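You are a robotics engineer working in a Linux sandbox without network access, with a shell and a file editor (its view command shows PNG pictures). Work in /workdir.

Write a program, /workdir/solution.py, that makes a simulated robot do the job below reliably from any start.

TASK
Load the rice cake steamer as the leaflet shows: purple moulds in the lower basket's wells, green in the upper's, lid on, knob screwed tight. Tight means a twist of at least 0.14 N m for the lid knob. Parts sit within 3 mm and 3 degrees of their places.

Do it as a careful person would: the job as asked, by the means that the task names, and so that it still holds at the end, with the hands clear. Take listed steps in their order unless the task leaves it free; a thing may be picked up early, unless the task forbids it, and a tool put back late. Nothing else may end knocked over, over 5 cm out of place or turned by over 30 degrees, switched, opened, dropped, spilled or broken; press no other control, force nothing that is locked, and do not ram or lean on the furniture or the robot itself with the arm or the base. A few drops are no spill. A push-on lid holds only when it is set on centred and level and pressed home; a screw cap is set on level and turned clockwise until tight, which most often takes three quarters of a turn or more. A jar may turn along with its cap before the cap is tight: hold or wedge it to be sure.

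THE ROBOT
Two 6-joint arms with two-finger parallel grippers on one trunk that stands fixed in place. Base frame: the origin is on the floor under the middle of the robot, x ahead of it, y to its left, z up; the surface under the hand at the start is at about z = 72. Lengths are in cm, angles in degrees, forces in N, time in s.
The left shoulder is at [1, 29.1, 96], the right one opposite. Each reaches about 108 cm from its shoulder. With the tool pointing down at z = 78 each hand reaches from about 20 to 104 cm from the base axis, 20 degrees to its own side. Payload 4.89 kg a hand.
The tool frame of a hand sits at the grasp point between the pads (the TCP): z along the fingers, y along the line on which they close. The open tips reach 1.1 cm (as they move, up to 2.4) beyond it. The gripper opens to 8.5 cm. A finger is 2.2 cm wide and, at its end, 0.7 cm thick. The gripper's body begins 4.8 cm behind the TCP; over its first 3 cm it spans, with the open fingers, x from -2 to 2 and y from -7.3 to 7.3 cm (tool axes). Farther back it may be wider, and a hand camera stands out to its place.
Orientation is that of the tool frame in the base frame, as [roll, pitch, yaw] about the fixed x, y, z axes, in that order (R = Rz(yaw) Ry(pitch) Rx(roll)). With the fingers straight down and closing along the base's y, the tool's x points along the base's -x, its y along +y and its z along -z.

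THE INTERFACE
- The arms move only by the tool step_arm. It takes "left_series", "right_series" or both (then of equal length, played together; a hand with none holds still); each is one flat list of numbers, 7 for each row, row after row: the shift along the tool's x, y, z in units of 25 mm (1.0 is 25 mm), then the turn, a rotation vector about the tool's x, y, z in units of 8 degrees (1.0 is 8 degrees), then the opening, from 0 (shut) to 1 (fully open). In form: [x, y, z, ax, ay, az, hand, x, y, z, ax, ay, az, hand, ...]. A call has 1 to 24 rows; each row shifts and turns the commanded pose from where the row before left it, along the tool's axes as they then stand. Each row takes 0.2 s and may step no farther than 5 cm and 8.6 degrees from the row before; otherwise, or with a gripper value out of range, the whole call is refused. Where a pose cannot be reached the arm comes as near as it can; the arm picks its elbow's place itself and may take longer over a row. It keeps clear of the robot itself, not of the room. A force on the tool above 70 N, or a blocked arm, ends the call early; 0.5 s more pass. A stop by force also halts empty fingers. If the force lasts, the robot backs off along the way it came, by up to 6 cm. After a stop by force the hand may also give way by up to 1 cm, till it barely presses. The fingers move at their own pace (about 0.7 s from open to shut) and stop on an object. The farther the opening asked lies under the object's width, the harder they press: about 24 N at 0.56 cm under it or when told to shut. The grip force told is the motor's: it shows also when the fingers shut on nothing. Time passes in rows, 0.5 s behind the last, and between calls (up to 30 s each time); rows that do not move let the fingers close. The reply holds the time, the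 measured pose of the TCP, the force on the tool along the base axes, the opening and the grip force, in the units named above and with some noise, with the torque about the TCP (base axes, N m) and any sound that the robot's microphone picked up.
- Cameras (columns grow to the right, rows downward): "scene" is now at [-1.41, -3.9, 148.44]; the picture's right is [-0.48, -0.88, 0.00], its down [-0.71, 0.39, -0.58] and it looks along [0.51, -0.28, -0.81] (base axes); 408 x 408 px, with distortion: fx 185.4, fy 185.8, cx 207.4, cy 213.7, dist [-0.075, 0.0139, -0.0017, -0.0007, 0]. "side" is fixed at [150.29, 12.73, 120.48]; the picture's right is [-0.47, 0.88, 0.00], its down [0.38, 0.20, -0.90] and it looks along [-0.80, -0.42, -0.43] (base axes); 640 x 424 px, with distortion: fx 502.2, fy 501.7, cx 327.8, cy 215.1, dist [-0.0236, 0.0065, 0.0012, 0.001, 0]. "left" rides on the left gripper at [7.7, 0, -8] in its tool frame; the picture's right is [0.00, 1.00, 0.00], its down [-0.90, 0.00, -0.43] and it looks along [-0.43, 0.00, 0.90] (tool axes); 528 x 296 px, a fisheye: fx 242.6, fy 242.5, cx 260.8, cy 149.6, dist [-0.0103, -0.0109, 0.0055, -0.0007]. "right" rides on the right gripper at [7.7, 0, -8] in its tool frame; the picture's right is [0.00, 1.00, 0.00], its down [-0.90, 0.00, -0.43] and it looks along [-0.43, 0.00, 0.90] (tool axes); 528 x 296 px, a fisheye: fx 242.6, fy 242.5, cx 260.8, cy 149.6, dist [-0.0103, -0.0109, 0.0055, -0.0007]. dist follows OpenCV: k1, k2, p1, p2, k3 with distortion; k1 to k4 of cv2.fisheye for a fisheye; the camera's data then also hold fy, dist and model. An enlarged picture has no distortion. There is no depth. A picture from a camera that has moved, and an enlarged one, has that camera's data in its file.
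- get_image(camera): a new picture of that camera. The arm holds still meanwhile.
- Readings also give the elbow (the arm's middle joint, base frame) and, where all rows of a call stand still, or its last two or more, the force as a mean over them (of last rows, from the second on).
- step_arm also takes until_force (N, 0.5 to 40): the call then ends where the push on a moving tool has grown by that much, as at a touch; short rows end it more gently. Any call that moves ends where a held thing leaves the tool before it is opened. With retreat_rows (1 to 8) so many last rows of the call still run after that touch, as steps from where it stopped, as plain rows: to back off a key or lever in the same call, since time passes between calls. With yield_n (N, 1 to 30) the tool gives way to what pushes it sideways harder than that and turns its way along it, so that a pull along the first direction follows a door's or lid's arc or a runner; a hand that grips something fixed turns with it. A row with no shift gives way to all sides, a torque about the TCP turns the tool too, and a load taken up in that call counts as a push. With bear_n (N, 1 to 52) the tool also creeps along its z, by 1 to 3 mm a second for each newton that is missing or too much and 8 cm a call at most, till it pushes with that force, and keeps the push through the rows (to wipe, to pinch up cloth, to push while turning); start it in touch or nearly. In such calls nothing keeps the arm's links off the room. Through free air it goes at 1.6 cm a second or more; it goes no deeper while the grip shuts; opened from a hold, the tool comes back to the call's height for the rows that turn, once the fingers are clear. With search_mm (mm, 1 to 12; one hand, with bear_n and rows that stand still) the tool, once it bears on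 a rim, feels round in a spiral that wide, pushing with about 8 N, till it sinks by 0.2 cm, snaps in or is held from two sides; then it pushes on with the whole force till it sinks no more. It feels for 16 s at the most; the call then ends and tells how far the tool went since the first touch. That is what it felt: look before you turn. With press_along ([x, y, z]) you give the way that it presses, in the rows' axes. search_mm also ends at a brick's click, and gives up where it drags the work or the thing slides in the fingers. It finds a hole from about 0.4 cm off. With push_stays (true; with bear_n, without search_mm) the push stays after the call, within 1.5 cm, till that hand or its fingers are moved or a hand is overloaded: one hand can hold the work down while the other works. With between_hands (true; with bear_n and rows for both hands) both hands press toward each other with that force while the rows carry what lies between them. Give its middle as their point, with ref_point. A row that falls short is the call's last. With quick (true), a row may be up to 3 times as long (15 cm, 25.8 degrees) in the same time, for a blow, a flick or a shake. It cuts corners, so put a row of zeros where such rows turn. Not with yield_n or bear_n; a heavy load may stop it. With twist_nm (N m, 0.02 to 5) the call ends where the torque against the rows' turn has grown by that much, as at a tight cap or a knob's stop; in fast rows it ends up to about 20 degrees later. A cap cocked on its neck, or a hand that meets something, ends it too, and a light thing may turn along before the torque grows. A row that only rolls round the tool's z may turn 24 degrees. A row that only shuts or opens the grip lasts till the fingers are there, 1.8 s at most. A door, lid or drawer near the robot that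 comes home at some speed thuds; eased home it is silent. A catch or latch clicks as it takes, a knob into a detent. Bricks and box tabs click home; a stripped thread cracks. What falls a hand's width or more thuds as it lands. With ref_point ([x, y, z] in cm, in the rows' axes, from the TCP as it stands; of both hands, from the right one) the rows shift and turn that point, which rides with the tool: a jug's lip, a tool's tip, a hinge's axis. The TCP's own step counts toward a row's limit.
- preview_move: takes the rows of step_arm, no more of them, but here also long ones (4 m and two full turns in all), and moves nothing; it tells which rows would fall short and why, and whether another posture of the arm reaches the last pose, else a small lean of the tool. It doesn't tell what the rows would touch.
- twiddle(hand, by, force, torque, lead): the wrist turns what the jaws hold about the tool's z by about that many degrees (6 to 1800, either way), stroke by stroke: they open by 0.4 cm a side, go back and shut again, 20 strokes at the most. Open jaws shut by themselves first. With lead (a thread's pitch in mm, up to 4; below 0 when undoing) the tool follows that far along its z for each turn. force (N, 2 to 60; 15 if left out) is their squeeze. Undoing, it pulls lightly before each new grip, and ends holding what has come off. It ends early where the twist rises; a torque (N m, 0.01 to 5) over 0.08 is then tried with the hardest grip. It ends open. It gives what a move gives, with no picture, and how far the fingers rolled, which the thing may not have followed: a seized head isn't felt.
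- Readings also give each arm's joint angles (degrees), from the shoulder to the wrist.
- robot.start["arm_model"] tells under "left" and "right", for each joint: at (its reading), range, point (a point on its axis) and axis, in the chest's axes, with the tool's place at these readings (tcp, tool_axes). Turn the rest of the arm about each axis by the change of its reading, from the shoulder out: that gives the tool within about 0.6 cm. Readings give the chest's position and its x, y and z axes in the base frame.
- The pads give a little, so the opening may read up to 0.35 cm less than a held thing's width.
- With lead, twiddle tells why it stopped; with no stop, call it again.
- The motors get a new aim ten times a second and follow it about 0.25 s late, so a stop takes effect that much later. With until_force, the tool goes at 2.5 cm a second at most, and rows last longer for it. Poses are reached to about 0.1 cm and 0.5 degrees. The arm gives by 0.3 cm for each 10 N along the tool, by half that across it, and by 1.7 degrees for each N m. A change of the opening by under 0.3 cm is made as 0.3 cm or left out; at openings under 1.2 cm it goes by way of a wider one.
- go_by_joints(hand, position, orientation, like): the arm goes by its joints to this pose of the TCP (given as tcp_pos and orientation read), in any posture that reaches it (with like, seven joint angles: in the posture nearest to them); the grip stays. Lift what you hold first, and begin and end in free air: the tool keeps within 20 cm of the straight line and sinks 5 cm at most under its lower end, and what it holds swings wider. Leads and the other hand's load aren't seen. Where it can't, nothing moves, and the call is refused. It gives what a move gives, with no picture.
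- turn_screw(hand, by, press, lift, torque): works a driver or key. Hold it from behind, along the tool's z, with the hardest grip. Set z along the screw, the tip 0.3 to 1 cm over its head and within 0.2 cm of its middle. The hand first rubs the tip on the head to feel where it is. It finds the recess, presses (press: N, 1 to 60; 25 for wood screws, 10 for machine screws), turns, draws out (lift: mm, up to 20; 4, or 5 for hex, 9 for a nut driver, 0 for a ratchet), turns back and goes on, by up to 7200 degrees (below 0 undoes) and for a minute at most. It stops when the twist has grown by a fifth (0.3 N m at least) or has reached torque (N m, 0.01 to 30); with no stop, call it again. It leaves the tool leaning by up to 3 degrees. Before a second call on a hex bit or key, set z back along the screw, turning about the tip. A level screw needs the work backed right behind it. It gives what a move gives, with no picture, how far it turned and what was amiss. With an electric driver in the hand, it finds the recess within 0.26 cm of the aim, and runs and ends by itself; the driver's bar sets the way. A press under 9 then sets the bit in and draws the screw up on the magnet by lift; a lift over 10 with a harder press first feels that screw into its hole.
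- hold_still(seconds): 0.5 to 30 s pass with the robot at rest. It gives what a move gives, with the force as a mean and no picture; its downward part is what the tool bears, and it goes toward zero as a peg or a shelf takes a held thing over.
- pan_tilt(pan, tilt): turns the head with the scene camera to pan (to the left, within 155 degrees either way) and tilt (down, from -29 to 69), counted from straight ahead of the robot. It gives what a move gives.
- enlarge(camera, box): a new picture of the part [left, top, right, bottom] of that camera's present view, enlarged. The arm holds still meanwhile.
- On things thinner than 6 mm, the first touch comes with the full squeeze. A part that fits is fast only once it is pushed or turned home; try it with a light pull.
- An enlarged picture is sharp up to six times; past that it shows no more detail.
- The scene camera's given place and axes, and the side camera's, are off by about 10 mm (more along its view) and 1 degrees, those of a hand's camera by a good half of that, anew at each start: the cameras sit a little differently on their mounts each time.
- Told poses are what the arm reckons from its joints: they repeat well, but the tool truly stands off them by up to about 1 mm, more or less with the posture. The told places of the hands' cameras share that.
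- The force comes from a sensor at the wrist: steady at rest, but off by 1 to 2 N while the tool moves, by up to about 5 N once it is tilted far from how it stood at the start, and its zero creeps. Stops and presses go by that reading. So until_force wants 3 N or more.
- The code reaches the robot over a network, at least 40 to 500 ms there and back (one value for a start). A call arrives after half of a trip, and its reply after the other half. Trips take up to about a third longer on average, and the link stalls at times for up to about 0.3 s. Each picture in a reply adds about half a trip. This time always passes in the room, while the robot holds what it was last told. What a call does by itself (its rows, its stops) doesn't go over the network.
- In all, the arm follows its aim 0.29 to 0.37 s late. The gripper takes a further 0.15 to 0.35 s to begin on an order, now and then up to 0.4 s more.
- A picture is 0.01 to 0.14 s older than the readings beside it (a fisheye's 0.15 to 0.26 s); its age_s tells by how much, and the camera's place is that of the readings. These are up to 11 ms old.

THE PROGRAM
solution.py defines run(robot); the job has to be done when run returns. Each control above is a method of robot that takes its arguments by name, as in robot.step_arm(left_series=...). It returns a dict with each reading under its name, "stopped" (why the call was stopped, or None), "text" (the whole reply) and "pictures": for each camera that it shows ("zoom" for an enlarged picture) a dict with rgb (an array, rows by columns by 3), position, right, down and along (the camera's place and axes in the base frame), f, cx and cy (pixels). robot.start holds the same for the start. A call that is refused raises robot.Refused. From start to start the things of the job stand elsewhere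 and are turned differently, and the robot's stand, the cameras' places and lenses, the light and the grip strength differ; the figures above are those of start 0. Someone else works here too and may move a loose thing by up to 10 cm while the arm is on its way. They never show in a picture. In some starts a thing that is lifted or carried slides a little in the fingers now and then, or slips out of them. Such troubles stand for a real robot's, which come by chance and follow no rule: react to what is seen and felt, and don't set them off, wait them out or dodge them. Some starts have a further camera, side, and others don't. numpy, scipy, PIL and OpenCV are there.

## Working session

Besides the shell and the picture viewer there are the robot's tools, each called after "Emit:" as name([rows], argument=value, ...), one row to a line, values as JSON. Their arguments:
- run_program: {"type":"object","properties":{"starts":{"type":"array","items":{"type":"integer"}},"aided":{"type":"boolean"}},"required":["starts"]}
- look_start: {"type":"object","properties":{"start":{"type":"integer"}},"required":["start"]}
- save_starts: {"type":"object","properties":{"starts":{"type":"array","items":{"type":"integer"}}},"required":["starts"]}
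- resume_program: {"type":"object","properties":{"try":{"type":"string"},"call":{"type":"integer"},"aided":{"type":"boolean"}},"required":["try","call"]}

Start 0 reads:
t: 0.0
left_tcp_pos: [61.16, 6.15, 99.55]
left_orientation: [-179.9, 0.0, -180.0]
left_force: [0.0, 0.0, 0.0]
left_torque: [0.0, 0.0, 0.0]
left_gripper_width: 8.53
left_grasp_force: 0.2
left_joint angles: [21.3, 23.4, 0.0, 83.3, 106.7, 89.9, 21.3]
left_elbow: [21.49, 35.19, 135.0]
right_tcp_pos: [47.6, -38.17, 105.63]
right_orientation: [-179.8, 0.1, -179.9]
right_force: [0.0, 0.0, 0.0]
right_torque: [0.0, 0.0, 0.0]
right_gripper_width: 8.53
right_grasp_force: 0.1
right_joint angles: [-13.4, -12.1, 0.0, 113.5, 101.5, 90.1, -13.5]
right_elbow: [-2.49, -39.31, 137.61]
chest position: [-0.01, -0.02, 96.0]
chest axes: [[1.0, 0.0004, 0.0], [-0.0004, 1.0, 0.0], [0.0, 0.0, 1.0]]
head pan, tilt: [-28.5, 54.2]
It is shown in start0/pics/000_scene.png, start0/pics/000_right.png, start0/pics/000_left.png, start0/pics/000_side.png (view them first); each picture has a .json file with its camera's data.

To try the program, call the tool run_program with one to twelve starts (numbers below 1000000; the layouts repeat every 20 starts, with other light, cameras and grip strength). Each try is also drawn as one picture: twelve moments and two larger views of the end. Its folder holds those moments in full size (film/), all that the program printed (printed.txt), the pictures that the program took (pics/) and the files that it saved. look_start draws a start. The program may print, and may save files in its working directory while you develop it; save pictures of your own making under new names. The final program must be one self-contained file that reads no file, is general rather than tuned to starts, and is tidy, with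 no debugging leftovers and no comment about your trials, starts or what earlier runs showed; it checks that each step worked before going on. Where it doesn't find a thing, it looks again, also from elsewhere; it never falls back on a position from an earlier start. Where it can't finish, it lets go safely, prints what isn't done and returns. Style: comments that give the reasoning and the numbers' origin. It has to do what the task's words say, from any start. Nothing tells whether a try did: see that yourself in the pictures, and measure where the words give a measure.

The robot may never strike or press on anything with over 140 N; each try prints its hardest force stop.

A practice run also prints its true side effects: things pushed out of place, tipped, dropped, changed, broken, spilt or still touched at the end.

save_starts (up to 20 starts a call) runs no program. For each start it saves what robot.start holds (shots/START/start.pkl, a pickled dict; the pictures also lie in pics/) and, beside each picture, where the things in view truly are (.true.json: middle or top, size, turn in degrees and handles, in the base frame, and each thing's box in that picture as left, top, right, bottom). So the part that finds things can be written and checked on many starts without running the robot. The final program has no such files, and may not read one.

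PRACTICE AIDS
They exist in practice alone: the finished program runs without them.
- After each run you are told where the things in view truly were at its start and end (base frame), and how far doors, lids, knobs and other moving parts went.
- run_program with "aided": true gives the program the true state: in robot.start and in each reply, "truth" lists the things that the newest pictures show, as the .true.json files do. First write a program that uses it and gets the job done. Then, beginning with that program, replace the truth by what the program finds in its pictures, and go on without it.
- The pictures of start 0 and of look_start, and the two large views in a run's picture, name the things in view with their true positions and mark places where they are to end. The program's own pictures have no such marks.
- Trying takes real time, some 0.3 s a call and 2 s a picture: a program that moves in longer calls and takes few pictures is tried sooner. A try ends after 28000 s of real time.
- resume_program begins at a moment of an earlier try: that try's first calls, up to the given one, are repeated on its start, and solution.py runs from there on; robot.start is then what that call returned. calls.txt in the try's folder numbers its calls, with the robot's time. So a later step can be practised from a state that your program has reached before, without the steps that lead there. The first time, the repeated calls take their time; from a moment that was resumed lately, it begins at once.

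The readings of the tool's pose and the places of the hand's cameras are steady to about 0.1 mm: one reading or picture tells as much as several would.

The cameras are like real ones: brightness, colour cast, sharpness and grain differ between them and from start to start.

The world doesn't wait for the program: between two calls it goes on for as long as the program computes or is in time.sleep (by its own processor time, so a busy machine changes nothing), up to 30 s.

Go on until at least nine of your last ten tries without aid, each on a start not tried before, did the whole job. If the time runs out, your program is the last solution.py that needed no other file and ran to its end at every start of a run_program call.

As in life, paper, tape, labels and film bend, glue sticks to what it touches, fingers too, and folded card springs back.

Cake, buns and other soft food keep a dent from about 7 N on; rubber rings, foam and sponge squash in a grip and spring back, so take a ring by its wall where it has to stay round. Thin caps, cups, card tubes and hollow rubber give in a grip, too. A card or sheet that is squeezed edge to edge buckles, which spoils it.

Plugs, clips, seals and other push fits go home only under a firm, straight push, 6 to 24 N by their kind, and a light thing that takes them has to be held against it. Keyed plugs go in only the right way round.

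```bash
cd /workdir; ls -laR . | head -50; cat start0/pics/*.json; nproc; free -g; python3 -c "import cv2,scipy,numpy;print(cv2.__version__,scipy.__version__,numpy.__version__)"
```

```text
.:
total 16
drwxr-xr-x  4 agent agent 4096 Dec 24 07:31 .
drwxr-xr-x 22 root  root  4096 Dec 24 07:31 ..
drwxr-xr-x  2 agent agent 4096 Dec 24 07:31 pics
drwxr-xr-x  3 agent agent 4096 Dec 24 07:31 start0

./pics:
total 8
drwxr-xr-x 2 agent agent 4096 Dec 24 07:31 .
drwxr-xr-x 4 agent agent 4096 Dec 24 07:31 ..

./start0:
total 12
drwxr-xr-x 3 agent agent 4096 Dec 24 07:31 .
drwxr-xr-x 4 agent agent 4096 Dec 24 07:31 ..
drwxr-xr-x 2 agent agent 4096 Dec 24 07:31 pics

./start0/pics:
total 1120
drwxr-xr-x 2 agent agent   4096 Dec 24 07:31 .
drwxr-xr-x 3 agent agent   4096 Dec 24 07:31 ..
-rw-r--r-- 1 agent agent    271 Jan  1  1970 000_left.json
-rw-r--r-- 1 agent agent 237714 Jan  1  1970 000_left.png
-rw-r--r-- 1 agent agent    273 Jan  1  1970 000_right.json
-rw-r--r-- 1 agent agent 261669 Jan  1  1970 000_right.png
-rw-r--r-- 1 agent agent    272 Jan  1  1970 000_scene.json
-rw-r--r-- 1 agent agent 222399 Jan  1  1970 000_scene.png
-rw-r--r-- 1 agent agent    271 Jan  1  1970 000_side.json
-rw-r--r-- 1 agent agent 389350 Jan  1  1970 000_side.png
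{"position": [53.47, 6.17, 107.6], "right": [-0.0021, 1.0, -0.0024], "down": [0.9025, 0.0029, 0.4308], "along": [0.4308, -0.0012, -0.9025], "f": 242.6, "cx": 260.8, "cy": 149.6, "fy": 242.5, "dist": [-0.0103, -0.0109, 0.0055, -0.0007], "model": "fisheye", "age_s": 0.228}{"position": [39.88, -38.16, 113.63], "right": [-0.004, 1.0, -0.0045], "down": [0.9015, 0.0056, 0.4327], "along": [0.4328, -0.0022, -0.9015], "f": 242.6, "cx": 260.8, "cy": 149.6, "fy": 242.5, "dist": [-0.0103, -0.0109, 0.0055, -0.0007], "model": "fisheye", "age_s": 0.231}{"position": [-1.41, -3.9, 148.44], "right": [-0.4768, -0.879, 0.0], "down": [-0.713, 0.3867, -0.5849], "along": [0.5141, -0.2789, -0.8111], "f": 185.4, "cx": 207.4, "cy": 213.7, "fy": 185.8, "dist": [-0.075, 0.0139, -0.0017, -0.0007, 0], "model": "radial", "age_s": 0.04}{"position": [150.29, 12.73, 120.48], "right": [-0.47, 0.8827, 0.0], "down": [0.3815, 0.2031, -0.9018], "along": [-0.796, -0.4238, -0.4322], "f": 502.2, "cx": 327.8, "cy": 215.1, "fy": 501.7, "dist": [-0.0236, 0.0065, 0.0012, 0.001, 0], "model": "radial", "age_s": 0.052}2
               total        used        free      shared  buff/cache   available
Mem:               3           0           3           0           0           3
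Swap:              0           0           0
4.12.0 1.16.1 2.3.5
```

View /workdir/start0/pics/000_scene.png

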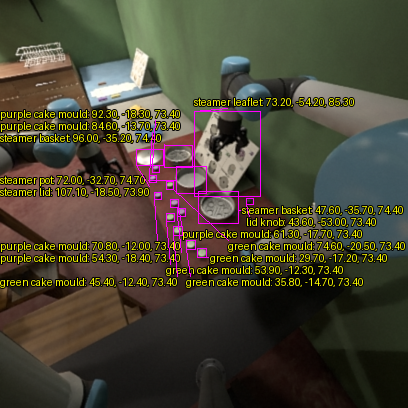

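View /workdir/start0/pics/000_right.png

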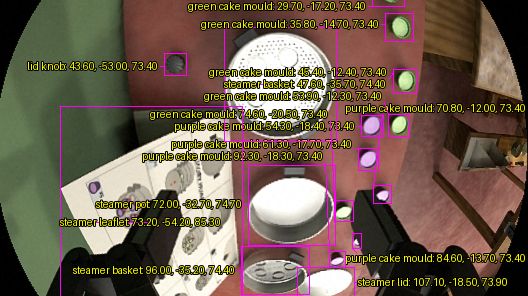

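View /workdir/start0/pics/000_left.png

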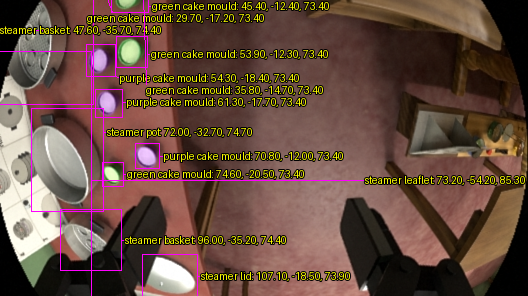

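View /workdir/start0/pics/000_side.png

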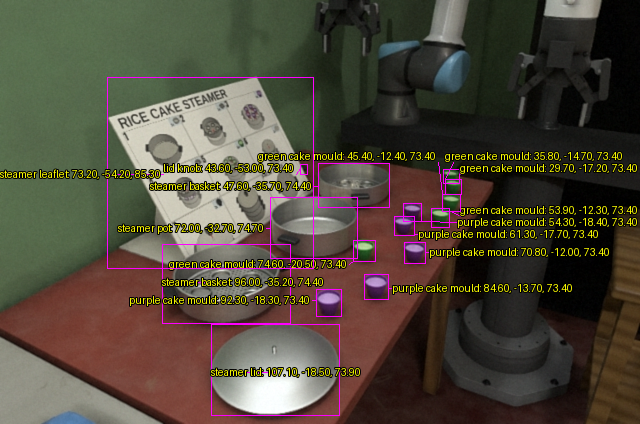

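Emit:
save_starts(starts=[0,1,2,3,4,5,6,7,8,9,10,11,12,13,14,15,16,17,18,19])

```text
shots/0: start.pkl, pics/000_scene.true.json, pics/000_right.true.json, pics/000_left.true.json, pics/000_side.true.json
shots/1: start.pkl, pics/000_scene.true.json, pics/000_right.true.json, pics/000_left.true.json, pics/000_side.true.json
shots/2: start.pkl, pics/000_scene.true.json, pics/000_right.true.json, pics/000_left.true.json, pics/000_side.true.json
shots/3: start.pkl, pics/000_scene.true.json, pics/000_right.true.json, pics/000_left.true.json, pics/000_side.true.json
shots/4: start.pkl, pics/000_scene.true.json, pics/000_right.true.json, pics/000_left.true.json, pics/000_side.true.json
shots/5: start.pkl, pics/000_scene.true.json, pics/000_right.true.json, pics/000_left.true.json, pics/000_side.true.json
shots/6: start.pkl, pics/000_scene.true.json, pics/000_right.true.json, pics/000_left.true.json, pics/000_side.true.json
shots/7: start.pkl, pics/000_scene.true.json, pics/000_right.true.json, pics/000_left.true.json, pics/000_side.true.json
shots/8: start.pkl, pics/000_scene.true.json, pics/000_right.true.json, pics/000_left.true.json, pics/000_side.true.json
shots/9: start.pkl, pics/000_scene.true.json, pics/000_right.true.json, pics/000_left.true.json, pics/000_side.true.json
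shots/10: start.pkl, pics/000_scene.true.json, pics/000_right.true.json, pics/000_left.true.json, pics/000_side.true.json
shots/11: start.pkl, pics/000_scene.true.json, pics/000_right.true.json, pics/000_left.true.json, pics/000_side.true.json
shots/12: start.pkl, pics/000_scene.true.json, pics/000_right.true.json, pics/000_left.true.json, pics/000_side.true.json
shots/13: start.pkl, pics/000_scene.true.json, pics/000_right.true.json, pics/000_left.true.json, pics/000_side.true.json
shots/14: start.pkl, pics/000_scene.true.json, pics/000_right.true.json, pics/000_left.true.json, pics/000_side.true.json
shots/15: start.pkl, pics/000_scene.true.json, pics/000_right.true.json, pics/000_left.true.json, pics/000_side.true.json
shots/16: start.pkl, pics/000_scene.true.json, pics/000_right.true.json, pics/000_left.true.json, pics/000_side.true.json
shots/17: start.pkl, pics/000_scene.true.json, pics/000_right.true.json, pics/000_left.true.json, pics/000_side.true.json
shots/18: start.pkl, pics/000_scene.true.json, pics/000_right.true.json, pics/000_left.true.json, pics/000_side.true.json
shots/19: start.pkl, pics/000_scene.true.json, pics/000_right.true.json, pics/000_left.true.json, pics/000_side.true.json
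```

```bash
cd /workdir; ls shots/0 shots/0/pics; cat shots/0/pics/000_scene.true.json; echo; python3 -c "
import pickle
d=pickle.load(open('shots/0/start.pkl','rb'))
for k,v in d.items():
    if k=='pictures':
        for c,p in v.items():
            print(c,{a:(b if a!='rgb' else b.shape) for a,b in p.items()})
    else: print(k,':',v)
"
```

```text
shots/0:
pics
start.pkl

shots/0/pics:
000_left.json
000_left.png
000_left.true.json
000_right.json
000_right.png
000_right.true.json
000_scene.json
000_scene.png
000_scene.true.json
000_side.json
000_side.png
000_side.true.json
{"time_s": 0.0, "things": [{"name": "steamer pot", "centre": [72.0, -32.7, 74.7], "size": [20.6, 17.0, 5.4], "yaw": -180.0, "tilt": 0, "foot_top_z": [72.0, 77.4], "box": [176, 166, 206, 193]}, {"name": "steamer basket", "centre": [96.0, -35.2, 74.4], "size": [20.6, 17.0, 4.8], "yaw": 146.0, "tilt": 0, "foot_top_z": [72.0, 76.8], "box": [164, 145, 192, 167]}, {"name": "purple cake mould", "centre": [84.6, -13.7, 73.4], "size": [3.8, 3.8, 2.8], "yaw": 46.0, "tilt": 0, "foot_top_z": [72.0, 74.8], "box": [149, 175, 156, 182]}, {"name": "purple cake mould", "centre": [92.3, -18.3, 73.4], "size": [3.8, 3.8, 2.8], "yaw": 155.0, "tilt": 0, "foot_top_z": [72.0, 74.8], "box": [152, 165, 159, 172]}, {"name": "purple cake mould", "centre": [61.3, -17.7, 73.4], "size": [3.8, 3.8, 2.8], "yaw": -158.0, "tilt": 0, "foot_top_z": [72.0, 74.8], "box": [170, 199, 178, 207]}, {"name": "purple cake mould", "centre": [70.8, -12.0, 73.4], "size": [3.8, 3.8, 2.8], "yaw": -73.0, "tilt": 0, "foot_top_z": [72.0, 74.8], "box": [154, 192, 161, 199]}, {"name": "purple cake mould", "centre": [54.3, -18.4, 73.4], "size": [3.8, 3.8, 2.8], "yaw": -86.0, "tilt": 0, "foot_top_z": [72.0, 74.8], "box": [177, 208, 185, 216]}, {"name":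 "steamer basket", "centre": [47.6, -35.7, 74.4], "size": [20.6, 17.0, 4.8], "yaw": -145.0, "tilt": 0, "foot_top_z": [72.0, 76.8], "box": [198, 191, 238, 223]}, {"name": "green cake mould", "centre": [53.9, -12.3, 73.4], "size": [3.8, 3.8, 2.8], "yaw": -174.0, "tilt": 0, "foot_top_z": [72.0, 74.8], "box": [166, 213, 174, 221]}, {"name": "green cake mould", "centre": [74.6, -20.5, 73.4], "size": [3.8, 3.8, 2.8], "yaw": 90.0, "tilt": 0, "foot_top_z": [72.0, 74.8], "box": [166, 181, 173, 189]}, {"name": "green cake mould", "centre": [29.7, -17.2, 73.4], "size": [3.8, 3.8, 2.8], "yaw": 1.0, "tilt": 0, "foot_top_z": [72.0, 74.8], "box": [197, 248, 206, 257]}, {"name": "green cake mould", "centre": [35.8, -14.7, 73.4], "size": [3.8, 3.8, 2.8], "yaw": 57.0, "tilt": 0, "foot_top_z": [72.0, 74.8], "box": [186, 240, 195, 249]}, {"name": "green cake mould", "centre": [45.4, -12.4, 73.4], "size": [3.8, 3.8, 2.8], "yaw": -64.0, "tilt": 0, "foot_top_z": [72.0, 74.8], "box": [173, 226, 182, 235]}, {"name": "steamer lid", "centre": [107.1, -18.5, 73.9], "size": [17.1, 17.1, 3.9], "yaw": 176.0, "tilt": 0, "foot_top_z": [72.0, 75.9], "box": [136, 149, 163, 165]}, {"name": "lid knob", "centre": [43.6, -53.0, 73.4], "size": [3.3, 3.3, 2.7], "yaw": 131.0, "tilt": 0, "foot_top_z": [72.0, 74.7], "box": [246, 198, 253, 204]}, {"name": "steamer leaflet", "centre": [73.2, -54.2, 85.3], "size": [42.0, 19.3, 26.5], "yaw": 180.0, "tilt": 0, "foot_top_z": [72.0, 98.5], "box": [194, 111, 260, 196]}]}
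stopped : None
text : t: 0.0
left_tcp_pos: [61.16, 6.15, 99.55]
left_orientation: [-179.9, 0.0, -180.0]
left_force: [0.0, 0.0, 0.0]
left_torque: [0.0, 0.0, 0.0]
left_gripper_width: 8.53
left_grasp_force: 0.2
left_joint angles: [21.3, 23.4, 0.0, 83.3, 106.7, 89.9, 21.3]
left_elbow: [21.49, 35.19, 135.0]
right_tcp_pos: [47.6, -38.17, 105.63]
right_orientation: [-179.8, 0.1, -179.9]
right_force: [0.0, 0.0, 0.0]
right_torque: [0.0, 0.0, 0.0]
right_gripper_width: 8.53
right_grasp_force: 0.1
right_joint angles: [-13.4, -12.1, 0.0, 113.5, 101.5, 90.1, -13.5]
right_elbow: [-2.49, -39.31, 137.61]
chest position: [-0.01, -0.02, 96.0]
chest axes: [[1.0, 0.0004, 0.0], [-0.0004, 1.0, 0.0], [0.0, 0.0, 1.0]]
head pan, tilt: [-28.5, 54.2]
t : 0.0
left_tcp_pos : [61.16, 6.15, 99.55]
left_orientation : [-179.9, 0.0, -180.0]
left_force : [0.0, 0.0, 0.0]
left_torque : [0.0, 0.0, 0.0]
left_gripper_width : 8.53
left_grasp_force : 0.2
left_joint angles : [21.3, 23.4, 0.0, 83.3, 106.7, 89.9, 21.3]
left_elbow : [21.49, 35.19, 135.0]
right_tcp_pos : [47.6, -38.17, 105.63]
right_orientation : [-179.8, 0.1, -179.9]
right_force : [0.0, 0.0, 0.0]
right_torque : [0.0, 0.0, 0.0]
right_gripper_width : 8.53
right_grasp_force : 0.1
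right_joint angles : [-13.4, -12.1, 0.0, 113.5, 101.5, 90.1, -13.5]
right_elbow : [-2.49, -39.31, 137.61]
chest position : [-0.01, -0.02, 96.0]
chest axes : [[1.0, 0.0004, 0.0], [-0.0004, 1.0, 0.0], [0.0, 0.0, 1.0]]
head pan, tilt : [-28.5, 54.2]
scene {'position': array([ -1.41,  -3.9 , 148.44]), 'right': array([-0.4768, -0.879 ,  0.    ]), 'down': array([-0.713 ,  0.3867, -0.5849]), 'along': array([ 0.5141, -0.2789, -0.8111]), 'f': 185.4, 'cx': 207.4, 'cy': 213.7, 'fy': 185.8, 'dist': array([-0.075 ,  0.0139, -0.0017, -0.0007,  0.    ]), 'model': 'radial', 'age_s': 0.04, 'rgb': (408, 408, 3)}
right {'position': array([ 39.88, -38.16, 113.63]), 'right': array([-0.004 ,  1.    , -0.0045]), 'down': array([0.9015, 0.0056, 0.4327]), 'along': array([ 0.4328, -0.0022, -0.9015]), 'f': 242.6, 'cx': 260.8, 'cy': 149.6, 'fy': 242.5, 'dist': array([-0.0103, -0.0109,  0.0055, -0.0007]), 'model': 'fisheye', 'age_s': 0.231, 'rgb': (296, 528, 3)}
left {'position': array([ 53.47,   6.17, 107.6 ]), 'right': array([-0.0021,  1.    , -0.0024]), 'down': array([0.9025, 0.0029, 0.4308]), 'along': array([ 0.4308, -0.0012, -0.9025]), 'f': 242.6, 'cx': 260.8, 'cy': 149.6, 'fy': 242.5, 'dist': array([-0.0103, -0.0109,  0.0055, -0.0007]), 'model': 'fisheye', 'age_s': 0.228, 'rgb': (296, 528, 3)}
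side {'position': array([150.29,  12.73, 120.48]), 'right': array([-0.47  ,  0.8827,  0.    ]), 'down': array([ 0.3815,  0.2031, -0.9018]), 'along': array([-0.796 , -0.4238, -0.4322]), 'f': 502.2, 'cx': 327.8, 'cy': 215.1, 'fy': 501.7, 'dist': array([-0.0236,  0.0065,  0.0012,  0.001 ,  0.    ]), 'model': 'radial', 'age_s': 0.052, 'rgb': (424, 640, 3)}
arm_model : {'left': {'at': [21.27, 23.39, 0.0, 83.26, 106.67, 89.94, 21.29], 'range': [[-170.0, 170.0], [-95.0, 112.0], [0.0, 0.0], [2.0, 164.0], [-66.0, 273.0], [-170.0, 170.0], [-175.0, 175.0]], 'point': [[6.0, 42.0, 0.0], [0.99, 29.14, 0.0], [0.99, 29.14, 0.0], [21.47, 35.23, 39.01], [56.47, 21.6, 27.77], [51.86, 9.77, 27.77], [61.18, 6.13, 17.78]], 'axis': [[0.0, 0.0, -1.0], [0.3628, 0.9319, 0.0], [0.0, 0.0, 0.0], [0.3628, 0.9319, 0.0], [-0.3628, -0.9319, 0.0], [0.9319, -0.3628, 0.0004], [0.0, 0.0011, 1.0]], 'slides': [False, False, False, False, False, False, False], 'tcp': [61.18, 6.11, 3.57], 'tool_axes': [[-1.0, -0.0004, 0.0], [-0.0004, 1.0, -0.0011], [0.0, -0.0011, -1.0]]}, 'right': {'at': [-13.38, -12.11, 0.0, 113.5, 101.55, 90.14, -13.49], 'range': [[-170.0, 170.0], [-95.0, 112.0], [0.0, 0.0], [2.0, 164.0], [-66.0, 273.0], [-170.0, 170.0], [-175.0, 175.0]], 'point': [[6.0, -42.0, 0.0], [9.19, -28.57, 0.0], [9.19, -28.57, 0.0], [-2.52, -39.26, 41.55], [34.87, -48.15, 33.81], [37.81, -35.79, 33.81], [47.56, -38.13, 23.84]], 'axis': [[0.0, 0.0, 1.0], [0.2313, 0.9729, 0.0], [0.0, 0.0, 0.0], [0.2313, 0.9729, 0.0], [-0.2313, -0.9729, 0.0], [-0.9729, 0.2313, -0.0028], [0.0022, -0.003, -1.0]], 'slides': [False, False, False, False, False, False, False], 'tcp': [47.59, -38.18, 9.64], 'tool_axes': [[-1.0, -0.0021, -0.0022], [-0.0021, 1.0, -0.003], [0.0022, -0.003, -1.0]]}}
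```

```bash
cd /workdir; cat > tools_lay.py <<'E'
import pickle,json,glob,numpy as np,cv2
ims=[]
for s in range(20):
    d=pickle.load(open(f'shots/{s}/start.pkl','rb'))
    T={}
    for f in glob.glob(f'shots/{s}/pics/*.true.json'):
        for t in json.load(open(f))['things']:
            T[(t['name'],tuple(t['centre']))]=t
    print('==',s,list(d['pictures']),d['left_tcp_pos'],d['right_tcp_pos'],d['head pan, tilt'],d['chest position'],len(T))
    for k,t in sorted(T.items()):
        if 'mould' in k[0]: continue
        print('   ',t['name'],t['centre'],t['size'],t['yaw'],t['foot_top_z'])
    m=[t for k,t in T.items() if 'mould' in k[0]]
    print('    moulds',len([t for t in m if 'purple' in t['name']]),len([t for t in m if 'green' in t['name']]),m[0]['size'])
    im=np.full((420,480,3),255,np.uint8)
    P=lambda x,y:(int(240-y*3),int(400-x*3))
    for t in T.values():
        n=t['name'];c=t['centre']
        col=(200,0,200) if 'purple' in n else (0,160,0) if 'green' in n else (0,0,0) if 'knob' in n else (0,0,255) if 'pot' in n else (255,0,0) if 'basket' in n else (0,160,200) if 'lid' in n else (128,128,128)
        if 'leaflet' in n or 'steamer' not in n and 'mould' not in n and 'knob' not in n:
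            a=np.radians(t['yaw']);u=np.array([np.cos(a),np.sin(a)]);v=np.array([-u[1],u[0]])
            pts=[P(*(np.array(c[:2])+i*u*t['size'][0]/2+j*v*t['size'][1]/2)) for i,j in[(1,1),(1,-1),(-1,-1),(-1,1)]]
            cv2.polylines(im,[np.array(pts)],True,col)
        else:
            cv2.circle(im,P(*c[:2]),int(t['size'][1]*1.5),col,1)
            if 'pot' in n or 'basket' in n:
                a=np.radians(t['yaw']);u=np.array([np.cos(a),np.sin(a)])*10.3
                cv2.line(im,P(*(c[:2]+u)),P(*(c[:2]-u)),col)
    cv2.circle(im,P(6,42),5,(0,0,0),-1);cv2.circle(im,P(6,-42),5,(0,0,0),-1)
    for h in('left','right'):cv2.drawMarker(im,P(*d[h+'_tcp_pos'][:2]),(0,0,0))
    cv2.putText(im,str(s),(5,25),0,1,(0,0,0),2)
    ims.append(im)
cv2.imwrite('lay.png',np.vstack([np.hstack(ims[i:i+4]) for i in range(0,20,4)]))
E
python3 tools_lay.py
```

```text
== 0 ['scene', 'right', 'left', 'side'] [61.16, 6.15, 99.55] [47.6, -38.17, 105.63] [-28.5, 54.2] [-0.01, -0.02, 96.0] 16
    lid knob [43.6, -53.0, 73.4] [3.3, 3.3, 2.7] 131.0 [72.0, 74.7]
    steamer basket [47.6, -35.7, 74.4] [20.6, 17.0, 4.8] -145.0 [72.0, 76.8]
    steamer basket [96.0, -35.2, 74.4] [20.6, 17.0, 4.8] 146.0 [72.0, 76.8]
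    steamer leaflet [73.2, -54.2, 85.3] [42.0, 19.3, 26.5] 180.0 [72.0, 98.5]
    steamer lid [107.1, -18.5, 73.9] [17.1, 17.1, 3.9] 176.0 [72.0, 75.9]
    steamer pot [72.0, -32.7, 74.7] [20.6, 17.0, 5.4] -180.0 [72.0, 77.4]
    moulds 5 5 [3.8, 3.8, 2.8]
== 1 ['scene', 'right', 'left', 'side'] [55.99, -2.78, 107.44] [39.36, -39.88, 107.62] [-23.0, 52.9] [0.02, 0.0, 95.98] 16
    lid knob [37.3, -15.2, 73.4] [3.3, 3.3, 2.7] -79.0 [72.0, 74.7]
    steamer basket [48.4, -32.8, 74.4] [20.6, 17.0, 4.8] -149.0 [72.0, 76.8]
    steamer basket [95.5, -35.7, 74.4] [20.6, 17.0, 4.8] 140.0 [72.0, 76.8]
    steamer leaflet [72.0, -53.8, 85.3] [42.0, 19.3, 26.5] -180.0 [72.0, 98.5]
    steamer lid [109.2, -20.0, 73.9] [17.1, 17.1, 3.9] -179.0 [72.0, 75.9]
    steamer pot [72.0, -32.7, 74.7] [20.6, 17.0, 5.4] -180.0 [72.0, 77.4]
    moulds 5 5 [3.8, 3.8, 2.8]
== 2 ['scene', 'right', 'left', 'side'] [62.26, 5.66, 98.05] [57.85, -49.81, 104.33] [-27.4, 51.8] [0.0, -0.0, 95.99] 16
    lid knob [30.9, -25.0, 73.4] [3.3, 3.3, 2.7] 139.0 [72.0, 74.7]
    steamer basket [48.5, -35.9, 74.4] [20.6, 17.0, 4.8] -142.0 [72.0, 76.8]
    steamer basket [96.6, -34.9, 74.4] [20.6, 17.0, 4.8] 146.0 [72.0, 76.8]
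    steamer leaflet [72.0, -53.8, 85.3] [42.0, 19.3, 26.5] -180.0 [72.0, 98.5]
    steamer lid [109.2, -17.6, 73.9] [17.1, 17.1, 3.9] 178.0 [72.0, 75.9]
    steamer pot [72.0, -32.7, 74.7] [20.6, 17.0, 5.4] -180.0 [72.0, 77.4]
    moulds 5 5 [3.8, 3.8, 2.8]
== 3 ['scene', 'right', 'left', 'side'] [59.11, 6.46, 106.69] [51.21, -48.91, 100.21] [-16.3, 49.9] [-0.0, -0.02, 95.99] 16
    lid knob [45.8, -14.9, 73.4] [3.3, 3.3, 2.7] -131.0 [72.0, 74.7]
    steamer basket [47.7, -35.5, 74.4] [20.6, 17.0, 4.8] -147.0 [72.0, 76.8]
    steamer basket [95.2, -35.9, 74.4] [20.6, 17.0, 4.8] 142.0 [72.0, 76.8]
    steamer leaflet [77.7, -54.7, 85.3] [42.0, 19.3, 26.5] -180.0 [72.0, 98.5]
    steamer lid [108.7, -17.7, 73.9] [17.1, 17.1, 3.9] 178.0 [72.0, 75.9]
    steamer pot [72.0, -32.7, 74.7] [20.6, 17.0, 5.4] -180.0 [72.0, 77.4]
    moulds 5 5 [3.8, 3.8, 2.8]
== 4 ['scene', 'right', 'left', 'side'] [56.04, 1.01, 105.72] [49.29, -42.2, 102.93] [-27.3, 51.6] [-0.01, -0.01, 96.01] 16
    lid knob [28.9, -23.8, 73.4] [3.3, 3.3, 2.7] -107.0 [72.0, 74.7]
    steamer basket [48.5, -35.9, 74.4] [20.6, 17.0, 4.8] -142.0 [72.0, 76.8]
    steamer basket [96.5, -35.2, 74.4] [20.6, 17.0, 4.8] 140.0 [72.0, 76.8]
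    steamer leaflet [72.0, -53.8, 85.3] [42.0, 19.3, 26.5] -180.0 [72.0, 98.5]
    steamer lid [107.2, -19.7, 73.9] [17.1, 17.1, 3.9] -180.0 [72.0, 75.9]
    steamer pot [72.0, -32.7, 74.7] [20.6, 17.0, 5.4] -180.0 [72.0, 77.4]
    moulds 5 5 [3.8, 3.8, 2.8]
== 5 ['scene', 'right', 'left', 'side'] [55.98, 2.77, 102.16] [45.2, -43.98, 98.32] [-27.8, 52.1] [-0.0, 0.01, 96.0] 16
    lid knob [31.3, -39.3, 73.4] [3.3, 3.3, 2.7] -170.0 [72.0, 74.7]
    steamer basket [48.5, -35.9, 74.4] [20.6, 17.0, 4.8] -142.0 [72.0, 76.8]
    steamer basket [96.8, -35.6, 74.4] [20.6, 17.0, 4.8] 142.0 [72.0, 76.8]
    steamer leaflet [72.5, -54.4, 85.3] [42.0, 19.3, 26.5] -180.0 [72.0, 98.5]
    steamer lid [107.3, -18.1, 73.9] [17.1, 17.1, 3.9] 176.0 [72.0, 75.9]
    steamer pot [72.0, -32.7, 74.7] [20.6, 17.0, 5.4] -180.0 [72.0, 77.4]
    moulds 5 5 [3.8, 3.8, 2.8]
== 6 ['scene', 'right', 'left', 'side'] [55.42, 8.38, 103.4] [58.97, -46.84, 97.66] [-25.2, 53.4] [0.01, -0.01, 96.0] 16
    lid knob [29.8, -27.6, 73.4] [3.3, 3.3, 2.7] 126.0 [72.0, 74.7]
    steamer basket [48.5, -35.9, 74.4] [20.6, 17.0, 4.8] -142.0 [72.0, 76.8]
    steamer basket [95.2, -35.9, 74.4] [20.6, 17.0, 4.8] 142.0 [72.0, 76.8]
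    steamer leaflet [72.5, -54.2, 85.3] [42.0, 19.3, 26.5] 179.0 [72.0, 98.5]
    steamer lid [108.9, -18.6, 73.9] [17.1, 17.1, 3.9] -176.0 [72.0, 75.9]
    steamer pot [72.0, -32.7, 74.7] [20.6, 17.0, 5.4] -180.0 [72.0, 77.4]
    moulds 5 5 [3.8, 3.8, 2.8]
== 7 ['scene', 'right', 'left', 'side'] [55.78, 5.51, 102.25] [37.24, -41.88, 106.28] [-16.7, 53.2] [0.02, 0.01, 95.99] 16
    lid knob [29.9, -34.4, 73.4] [3.3, 3.3, 2.7] 0.0 [72.0, 74.7]
    steamer basket [48.5, -35.9, 74.4] [20.6, 17.0, 4.8] -142.0 [72.0, 76.8]
    steamer basket [96.6, -35.6, 74.4] [20.6, 17.0, 4.8] 148.0 [72.0, 76.8]
    steamer leaflet [72.0, -53.8, 85.3] [42.0, 19.3, 26.5] -180.0 [72.0, 98.5]
    steamer lid [105.6, -18.5, 73.9] [17.1, 17.1, 3.9] -180.0 [72.0, 75.9]
    steamer pot [72.0, -32.7, 74.7] [20.6, 17.0, 5.4] -180.0 [72.0, 77.4]
    moulds 5 5 [3.8, 3.8, 2.8]
== 8 ['scene', 'right', 'left', 'side'] [56.0, 3.12, 107.65] [53.99, -43.34, 98.76] [-23.6, 54.3] [-0.01, 0.01, 95.99] 16
    lid knob [29.2, -25.2, 73.4] [3.3, 3.3, 2.7] 125.0 [72.0, 74.7]
    steamer basket [46.3, -32.7, 74.4] [20.6, 17.0, 4.8] -153.0 [72.0, 76.8]
    steamer basket [98.6, -34.3, 74.4] [20.6, 17.0, 4.8] 135.0 [72.0, 76.8]
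    steamer leaflet [72.0, -53.9, 85.3] [42.0, 19.3, 26.5] -180.0 [72.0, 98.5]
    steamer lid [107.2, -19.7, 73.9] [17.1, 17.1, 3.9] 180.0 [72.0, 75.9]
    steamer pot [72.0, -32.7, 74.7] [20.6, 17.0, 5.4] -180.0 [72.0, 77.4]
    moulds 5 5 [3.8, 3.8, 2.8]
== 9 ['scene', 'right', 'left', 'side'] [64.29, 6.45, 98.13] [51.75, -36.58, 106.08] [-22.9, 54.1] [-0.01, -0.01, 96.0] 16
    lid knob [31.0, -34.0, 73.4] [3.3, 3.3, 2.7] -133.0 [72.0, 74.7]
    steamer basket [48.5, -30.9, 74.4] [20.6, 17.0, 4.8] -142.0 [72.0, 76.8]
    steamer basket [98.1, -30.6, 74.4] [20.6, 17.0, 4.8] 140.0 [72.0, 76.8]
    steamer leaflet [72.0, -48.9, 85.3] [42.0, 19.3, 26.5] -180.0 [72.0, 98.5]
    steamer lid [107.6, -13.4, 73.9] [17.1, 17.1, 3.9] -176.0 [72.0, 75.9]
    steamer pot [72.0, -27.7, 74.7] [20.6, 17.0, 5.4] -180.0 [72.0, 77.4]
    moulds 5 5 [3.8, 3.8, 2.8]
== 10 ['scene', 'right', 'left', 'side'] [55.7, 6.42, 105.89] [46.45, -41.81, 102.57] [-24.5, 52.7] [0.0, 0.0, 95.99] 16
    lid knob [30.8, -45.2, 73.4] [3.3, 3.3, 2.7] -169.0 [72.0, 74.7]
    steamer basket [48.3, -33.4, 74.4] [20.6, 17.0, 4.8] -147.0 [72.0, 76.8]
    steamer basket [99.5, -35.1, 74.4] [20.6, 17.0, 4.8] 154.0 [72.0, 76.8]
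    steamer leaflet [72.0, -53.8, 85.3] [42.0, 19.3, 26.5] -180.0 [72.0, 98.5]
    steamer lid [107.2, -19.7, 73.9] [17.1, 17.1, 3.9] -180.0 [72.0, 75.9]
    steamer pot [72.0, -32.7, 74.7] [20.6, 17.0, 5.4] -180.0 [72.0, 77.4]
    moulds 5 5 [3.8, 3.8, 2.8]
== 11 ['scene', 'right', 'left', 'side'] [55.83, 4.91, 104.18] [51.55, -38.24, 105.11] [-30.1, 51.7] [0.0, 0.01, 96.0] 16
    lid knob [36.9, -12.4, 73.4] [3.3, 3.3, 2.7] -153.0 [72.0, 74.7]
    steamer basket [46.7, -35.4, 74.4] [20.6, 17.0, 4.8] -151.0 [72.0, 76.8]
    steamer basket [95.9, -35.7, 74.4] [20.6, 17.0, 4.8] 140.0 [72.0, 76.8]
    steamer leaflet [72.0, -53.8, 85.3] [42.0, 19.3, 26.5] -180.0 [72.0, 98.5]
    steamer lid [105.7, -19.2, 73.9] [17.1, 17.1, 3.9] 170.0 [72.0, 75.9]
    steamer pot [72.0, -32.7, 74.7] [20.6, 17.0, 5.4] -180.0 [72.0, 77.4]
    moulds 5 5 [3.8, 3.8, 2.8]
== 12 ['scene', 'right', 'left', 'side'] [55.98, 2.6, 106.08] [40.19, -39.13, 97.36] [-20.5, 53.5] [-0.01, 0.0, 96.0] 16
    lid knob [29.4, -28.4, 73.4] [3.3, 3.3, 2.7] 52.0 [72.0, 74.7]
    steamer basket [48.5, -35.9, 74.4] [20.6, 17.0, 4.8] -142.0 [72.0, 76.8]
    steamer basket [95.2, -35.9, 74.4] [20.6, 17.0, 4.8] 142.0 [72.0, 76.8]
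    steamer leaflet [70.5, -54.3, 85.3] [42.0, 19.3, 26.5] -180.0 [72.0, 98.5]
    steamer lid [105.8, -19.3, 73.9] [17.1, 17.1, 3.9] 173.0 [72.0, 75.9]
    steamer pot [72.0, -32.7, 74.7] [20.6, 17.0, 5.4] -180.0 [72.0, 77.4]
    moulds 5 5 [3.8, 3.8, 2.8]
== 13 ['scene', 'right', 'left', 'side'] [56.02, -1.59, 105.67] [42.59, -36.47, 102.5] [-34.8, 54.1] [-0.01, 0.01, 96.0] 16
    lid knob [31.6, -40.0, 73.4] [3.3, 3.3, 2.7] 102.0 [72.0, 74.7]
    steamer basket [48.5, -35.9, 74.4] [20.6, 17.0, 4.8] -142.0 [72.0, 76.8]
    steamer basket [95.2, -35.9, 74.4] [20.6, 17.0, 4.8] 142.0 [72.0, 76.8]
    steamer leaflet [72.0, -53.9, 85.3] [42.0, 19.3, 26.5] -180.0 [72.0, 98.5]
    steamer lid [106.2, -19.3, 73.9] [17.1, 17.1, 3.9] 174.0 [72.0, 75.9]
    steamer pot [72.0, -32.7, 74.7] [20.6, 17.0, 5.4] -180.0 [72.0, 77.4]
    moulds 5 5 [3.8, 3.8, 2.8]
== 14 ['scene', 'right', 'left', 'side'] [64.63, 1.1, 98.03] [55.94, -45.96, 104.52] [-24.6, 56.9] [-0.01, -0.01, 96.01] 16
    lid knob [29.1, -15.6, 73.4] [3.3, 3.3, 2.7] -95.0 [72.0, 74.7]
    steamer basket [33.3, -40.7, 74.4] [20.6, 17.0, 4.8] -70.0 [72.0, 76.8]
    steamer basket [95.2, -35.9, 74.4] [20.6, 17.0, 4.8] 142.0 [72.0, 76.8]
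    steamer leaflet [72.0, -53.8, 85.3] [42.0, 19.3, 26.5] -180.0 [72.0, 98.5]
    steamer lid [107.0, -19.1, 73.9] [17.1, 17.1, 3.9] -179.0 [72.0, 75.9]
    steamer pot [69.8, -34.0, 74.7] [20.6, 17.0, 5.4] 180.0 [72.0, 77.4]
    moulds 5 5 [3.8, 3.8, 2.8]
== 15 ['scene', 'right', 'left', 'side'] [55.23, 9.58, 104.82] [47.97, -35.42, 101.8] [-15.4, 52.2] [0.0, 0.0, 96.01] 16
    lid knob [31.4, -36.5, 73.4] [3.3, 3.3, 2.7] 157.0 [72.0, 74.7]
    steamer basket [48.5, -30.9, 74.4] [20.6, 17.0, 4.8] -142.0 [72.0, 76.8]
    steamer basket [95.2, -30.9, 74.4] [20.6, 17.0, 4.8] 142.0 [72.0, 76.8]
    steamer leaflet [72.8, -49.4, 85.3] [42.0, 19.3, 26.5] -180.0 [72.0, 98.5]
    steamer lid [107.6, -15.2, 73.9] [17.1, 17.1, 3.9] 176.0 [72.0, 75.9]
    steamer pot [72.0, -27.7, 74.7] [20.6, 17.0, 5.4] -180.0 [72.0, 77.4]
    moulds 5 5 [3.8, 3.8, 2.8]
== 16 ['scene', 'right', 'left', 'side'] [64.64, 0.34, 97.03] [56.91, -45.41, 102.3] [-29.6, 55.0] [-0.01, 0.01, 96.01] 16
    lid knob [40.0, -48.4, 73.4] [3.3, 3.3, 2.7] 83.0 [72.0, 74.7]
    steamer basket [47.3, -32.8, 74.4] [20.6, 17.0, 4.8] -5.0 [72.0, 76.8]
    steamer basket [97.2, -35.5, 74.4] [20.6, 17.0, 4.8] 148.0 [72.0, 76.8]
    steamer leaflet [72.0, -53.8, 85.3] [42.0, 19.3, 26.5] -180.0 [72.0, 98.5]
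    steamer lid [107.2, -19.7, 73.9] [17.1, 17.1, 3.9] -180.0 [72.0, 75.9]
    steamer pot [70.6, -32.5, 74.7] [20.6, 17.0, 5.4] -177.0 [72.0, 77.4]
    moulds 5 5 [3.8, 3.8, 2.8]
== 17 ['scene', 'right', 'left', 'side'] [65.87, 5.67, 101.15] [49.23, -42.23, 103.39] [-27.5, 52.9] [-0.01, 0.0, 95.99] 16
    lid knob [30.7, -32.6, 73.4] [3.3, 3.3, 2.7] 143.0 [72.0, 74.7]
    steamer basket [48.5, -35.9, 74.4] [20.6, 17.0, 4.8] -142.0 [72.0, 76.8]
    steamer basket [96.8, -34.6, 74.4] [20.6, 17.0, 4.8] 146.0 [72.0, 76.8]
    steamer leaflet [72.0, -53.8, 85.3] [42.0, 19.3, 26.5] -180.0 [72.0, 98.5]
    steamer lid [107.2, -19.7, 73.9] [17.1, 17.1, 3.9] -180.0 [72.0, 75.9]
    steamer pot [72.0, -32.7, 74.7] [20.6, 17.0, 5.4] -180.0 [72.0, 77.4]
    moulds 5 5 [3.8, 3.8, 2.8]
== 18 ['scene', 'right', 'left', 'side'] [55.02, 10.7, 105.61] [45.24, -33.1, 104.92] [-27.3, 55.4] [0.01, -0.0, 96.01] 16
    lid knob [30.9, -26.5, 73.4] [3.3, 3.3, 2.7] -160.0 [72.0, 74.7]
    steamer basket [48.5, -30.9, 74.4] [20.6, 17.0, 4.8] -142.0 [72.0, 76.8]
    steamer basket [96.5, -30.4, 74.4] [20.6, 17.0, 4.8] 140.0 [72.0, 76.8]
    steamer leaflet [72.0, -48.9, 85.3] [42.0, 19.3, 26.5] -180.0 [72.0, 98.5]
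    steamer lid [106.5, -13.7, 73.9] [17.1, 17.1, 3.9] -180.0 [72.0, 75.9]
    steamer pot [72.0, -27.7, 74.7] [20.6, 17.0, 5.4] -180.0 [72.0, 77.4]
    moulds 5 5 [3.8, 3.8, 2.8]
== 19 ['scene', 'right', 'left', 'side'] [55.5, 7.66, 106.59] [48.69, -45.08, 99.34] [-28.2, 49.8] [-0.0, -0.01, 95.99] 16
    lid knob [27.7, -30.0, 73.4] [3.3, 3.3, 2.7] 153.0 [72.0, 74.7]
    steamer basket [48.5, -35.9, 74.4] [20.6, 17.0, 4.8] -142.0 [72.0, 76.8]
    steamer basket [95.2, -35.9, 74.4] [20.6, 17.0, 4.8] 142.0 [72.0, 76.8]
    steamer leaflet [72.0, -53.8, 85.3] [42.0, 19.3, 26.5] -180.0 [72.0, 98.5]
    steamer lid [108.5, -20.0, 73.9] [17.1, 17.1, 3.9] 175.0 [72.0, 75.9]
    steamer pot [72.0, -32.7, 74.7] [20.6, 17.0, 5.4] -180.0 [72.0, 77.4]
    moulds 5 5 [3.8, 3.8, 2.8]
```

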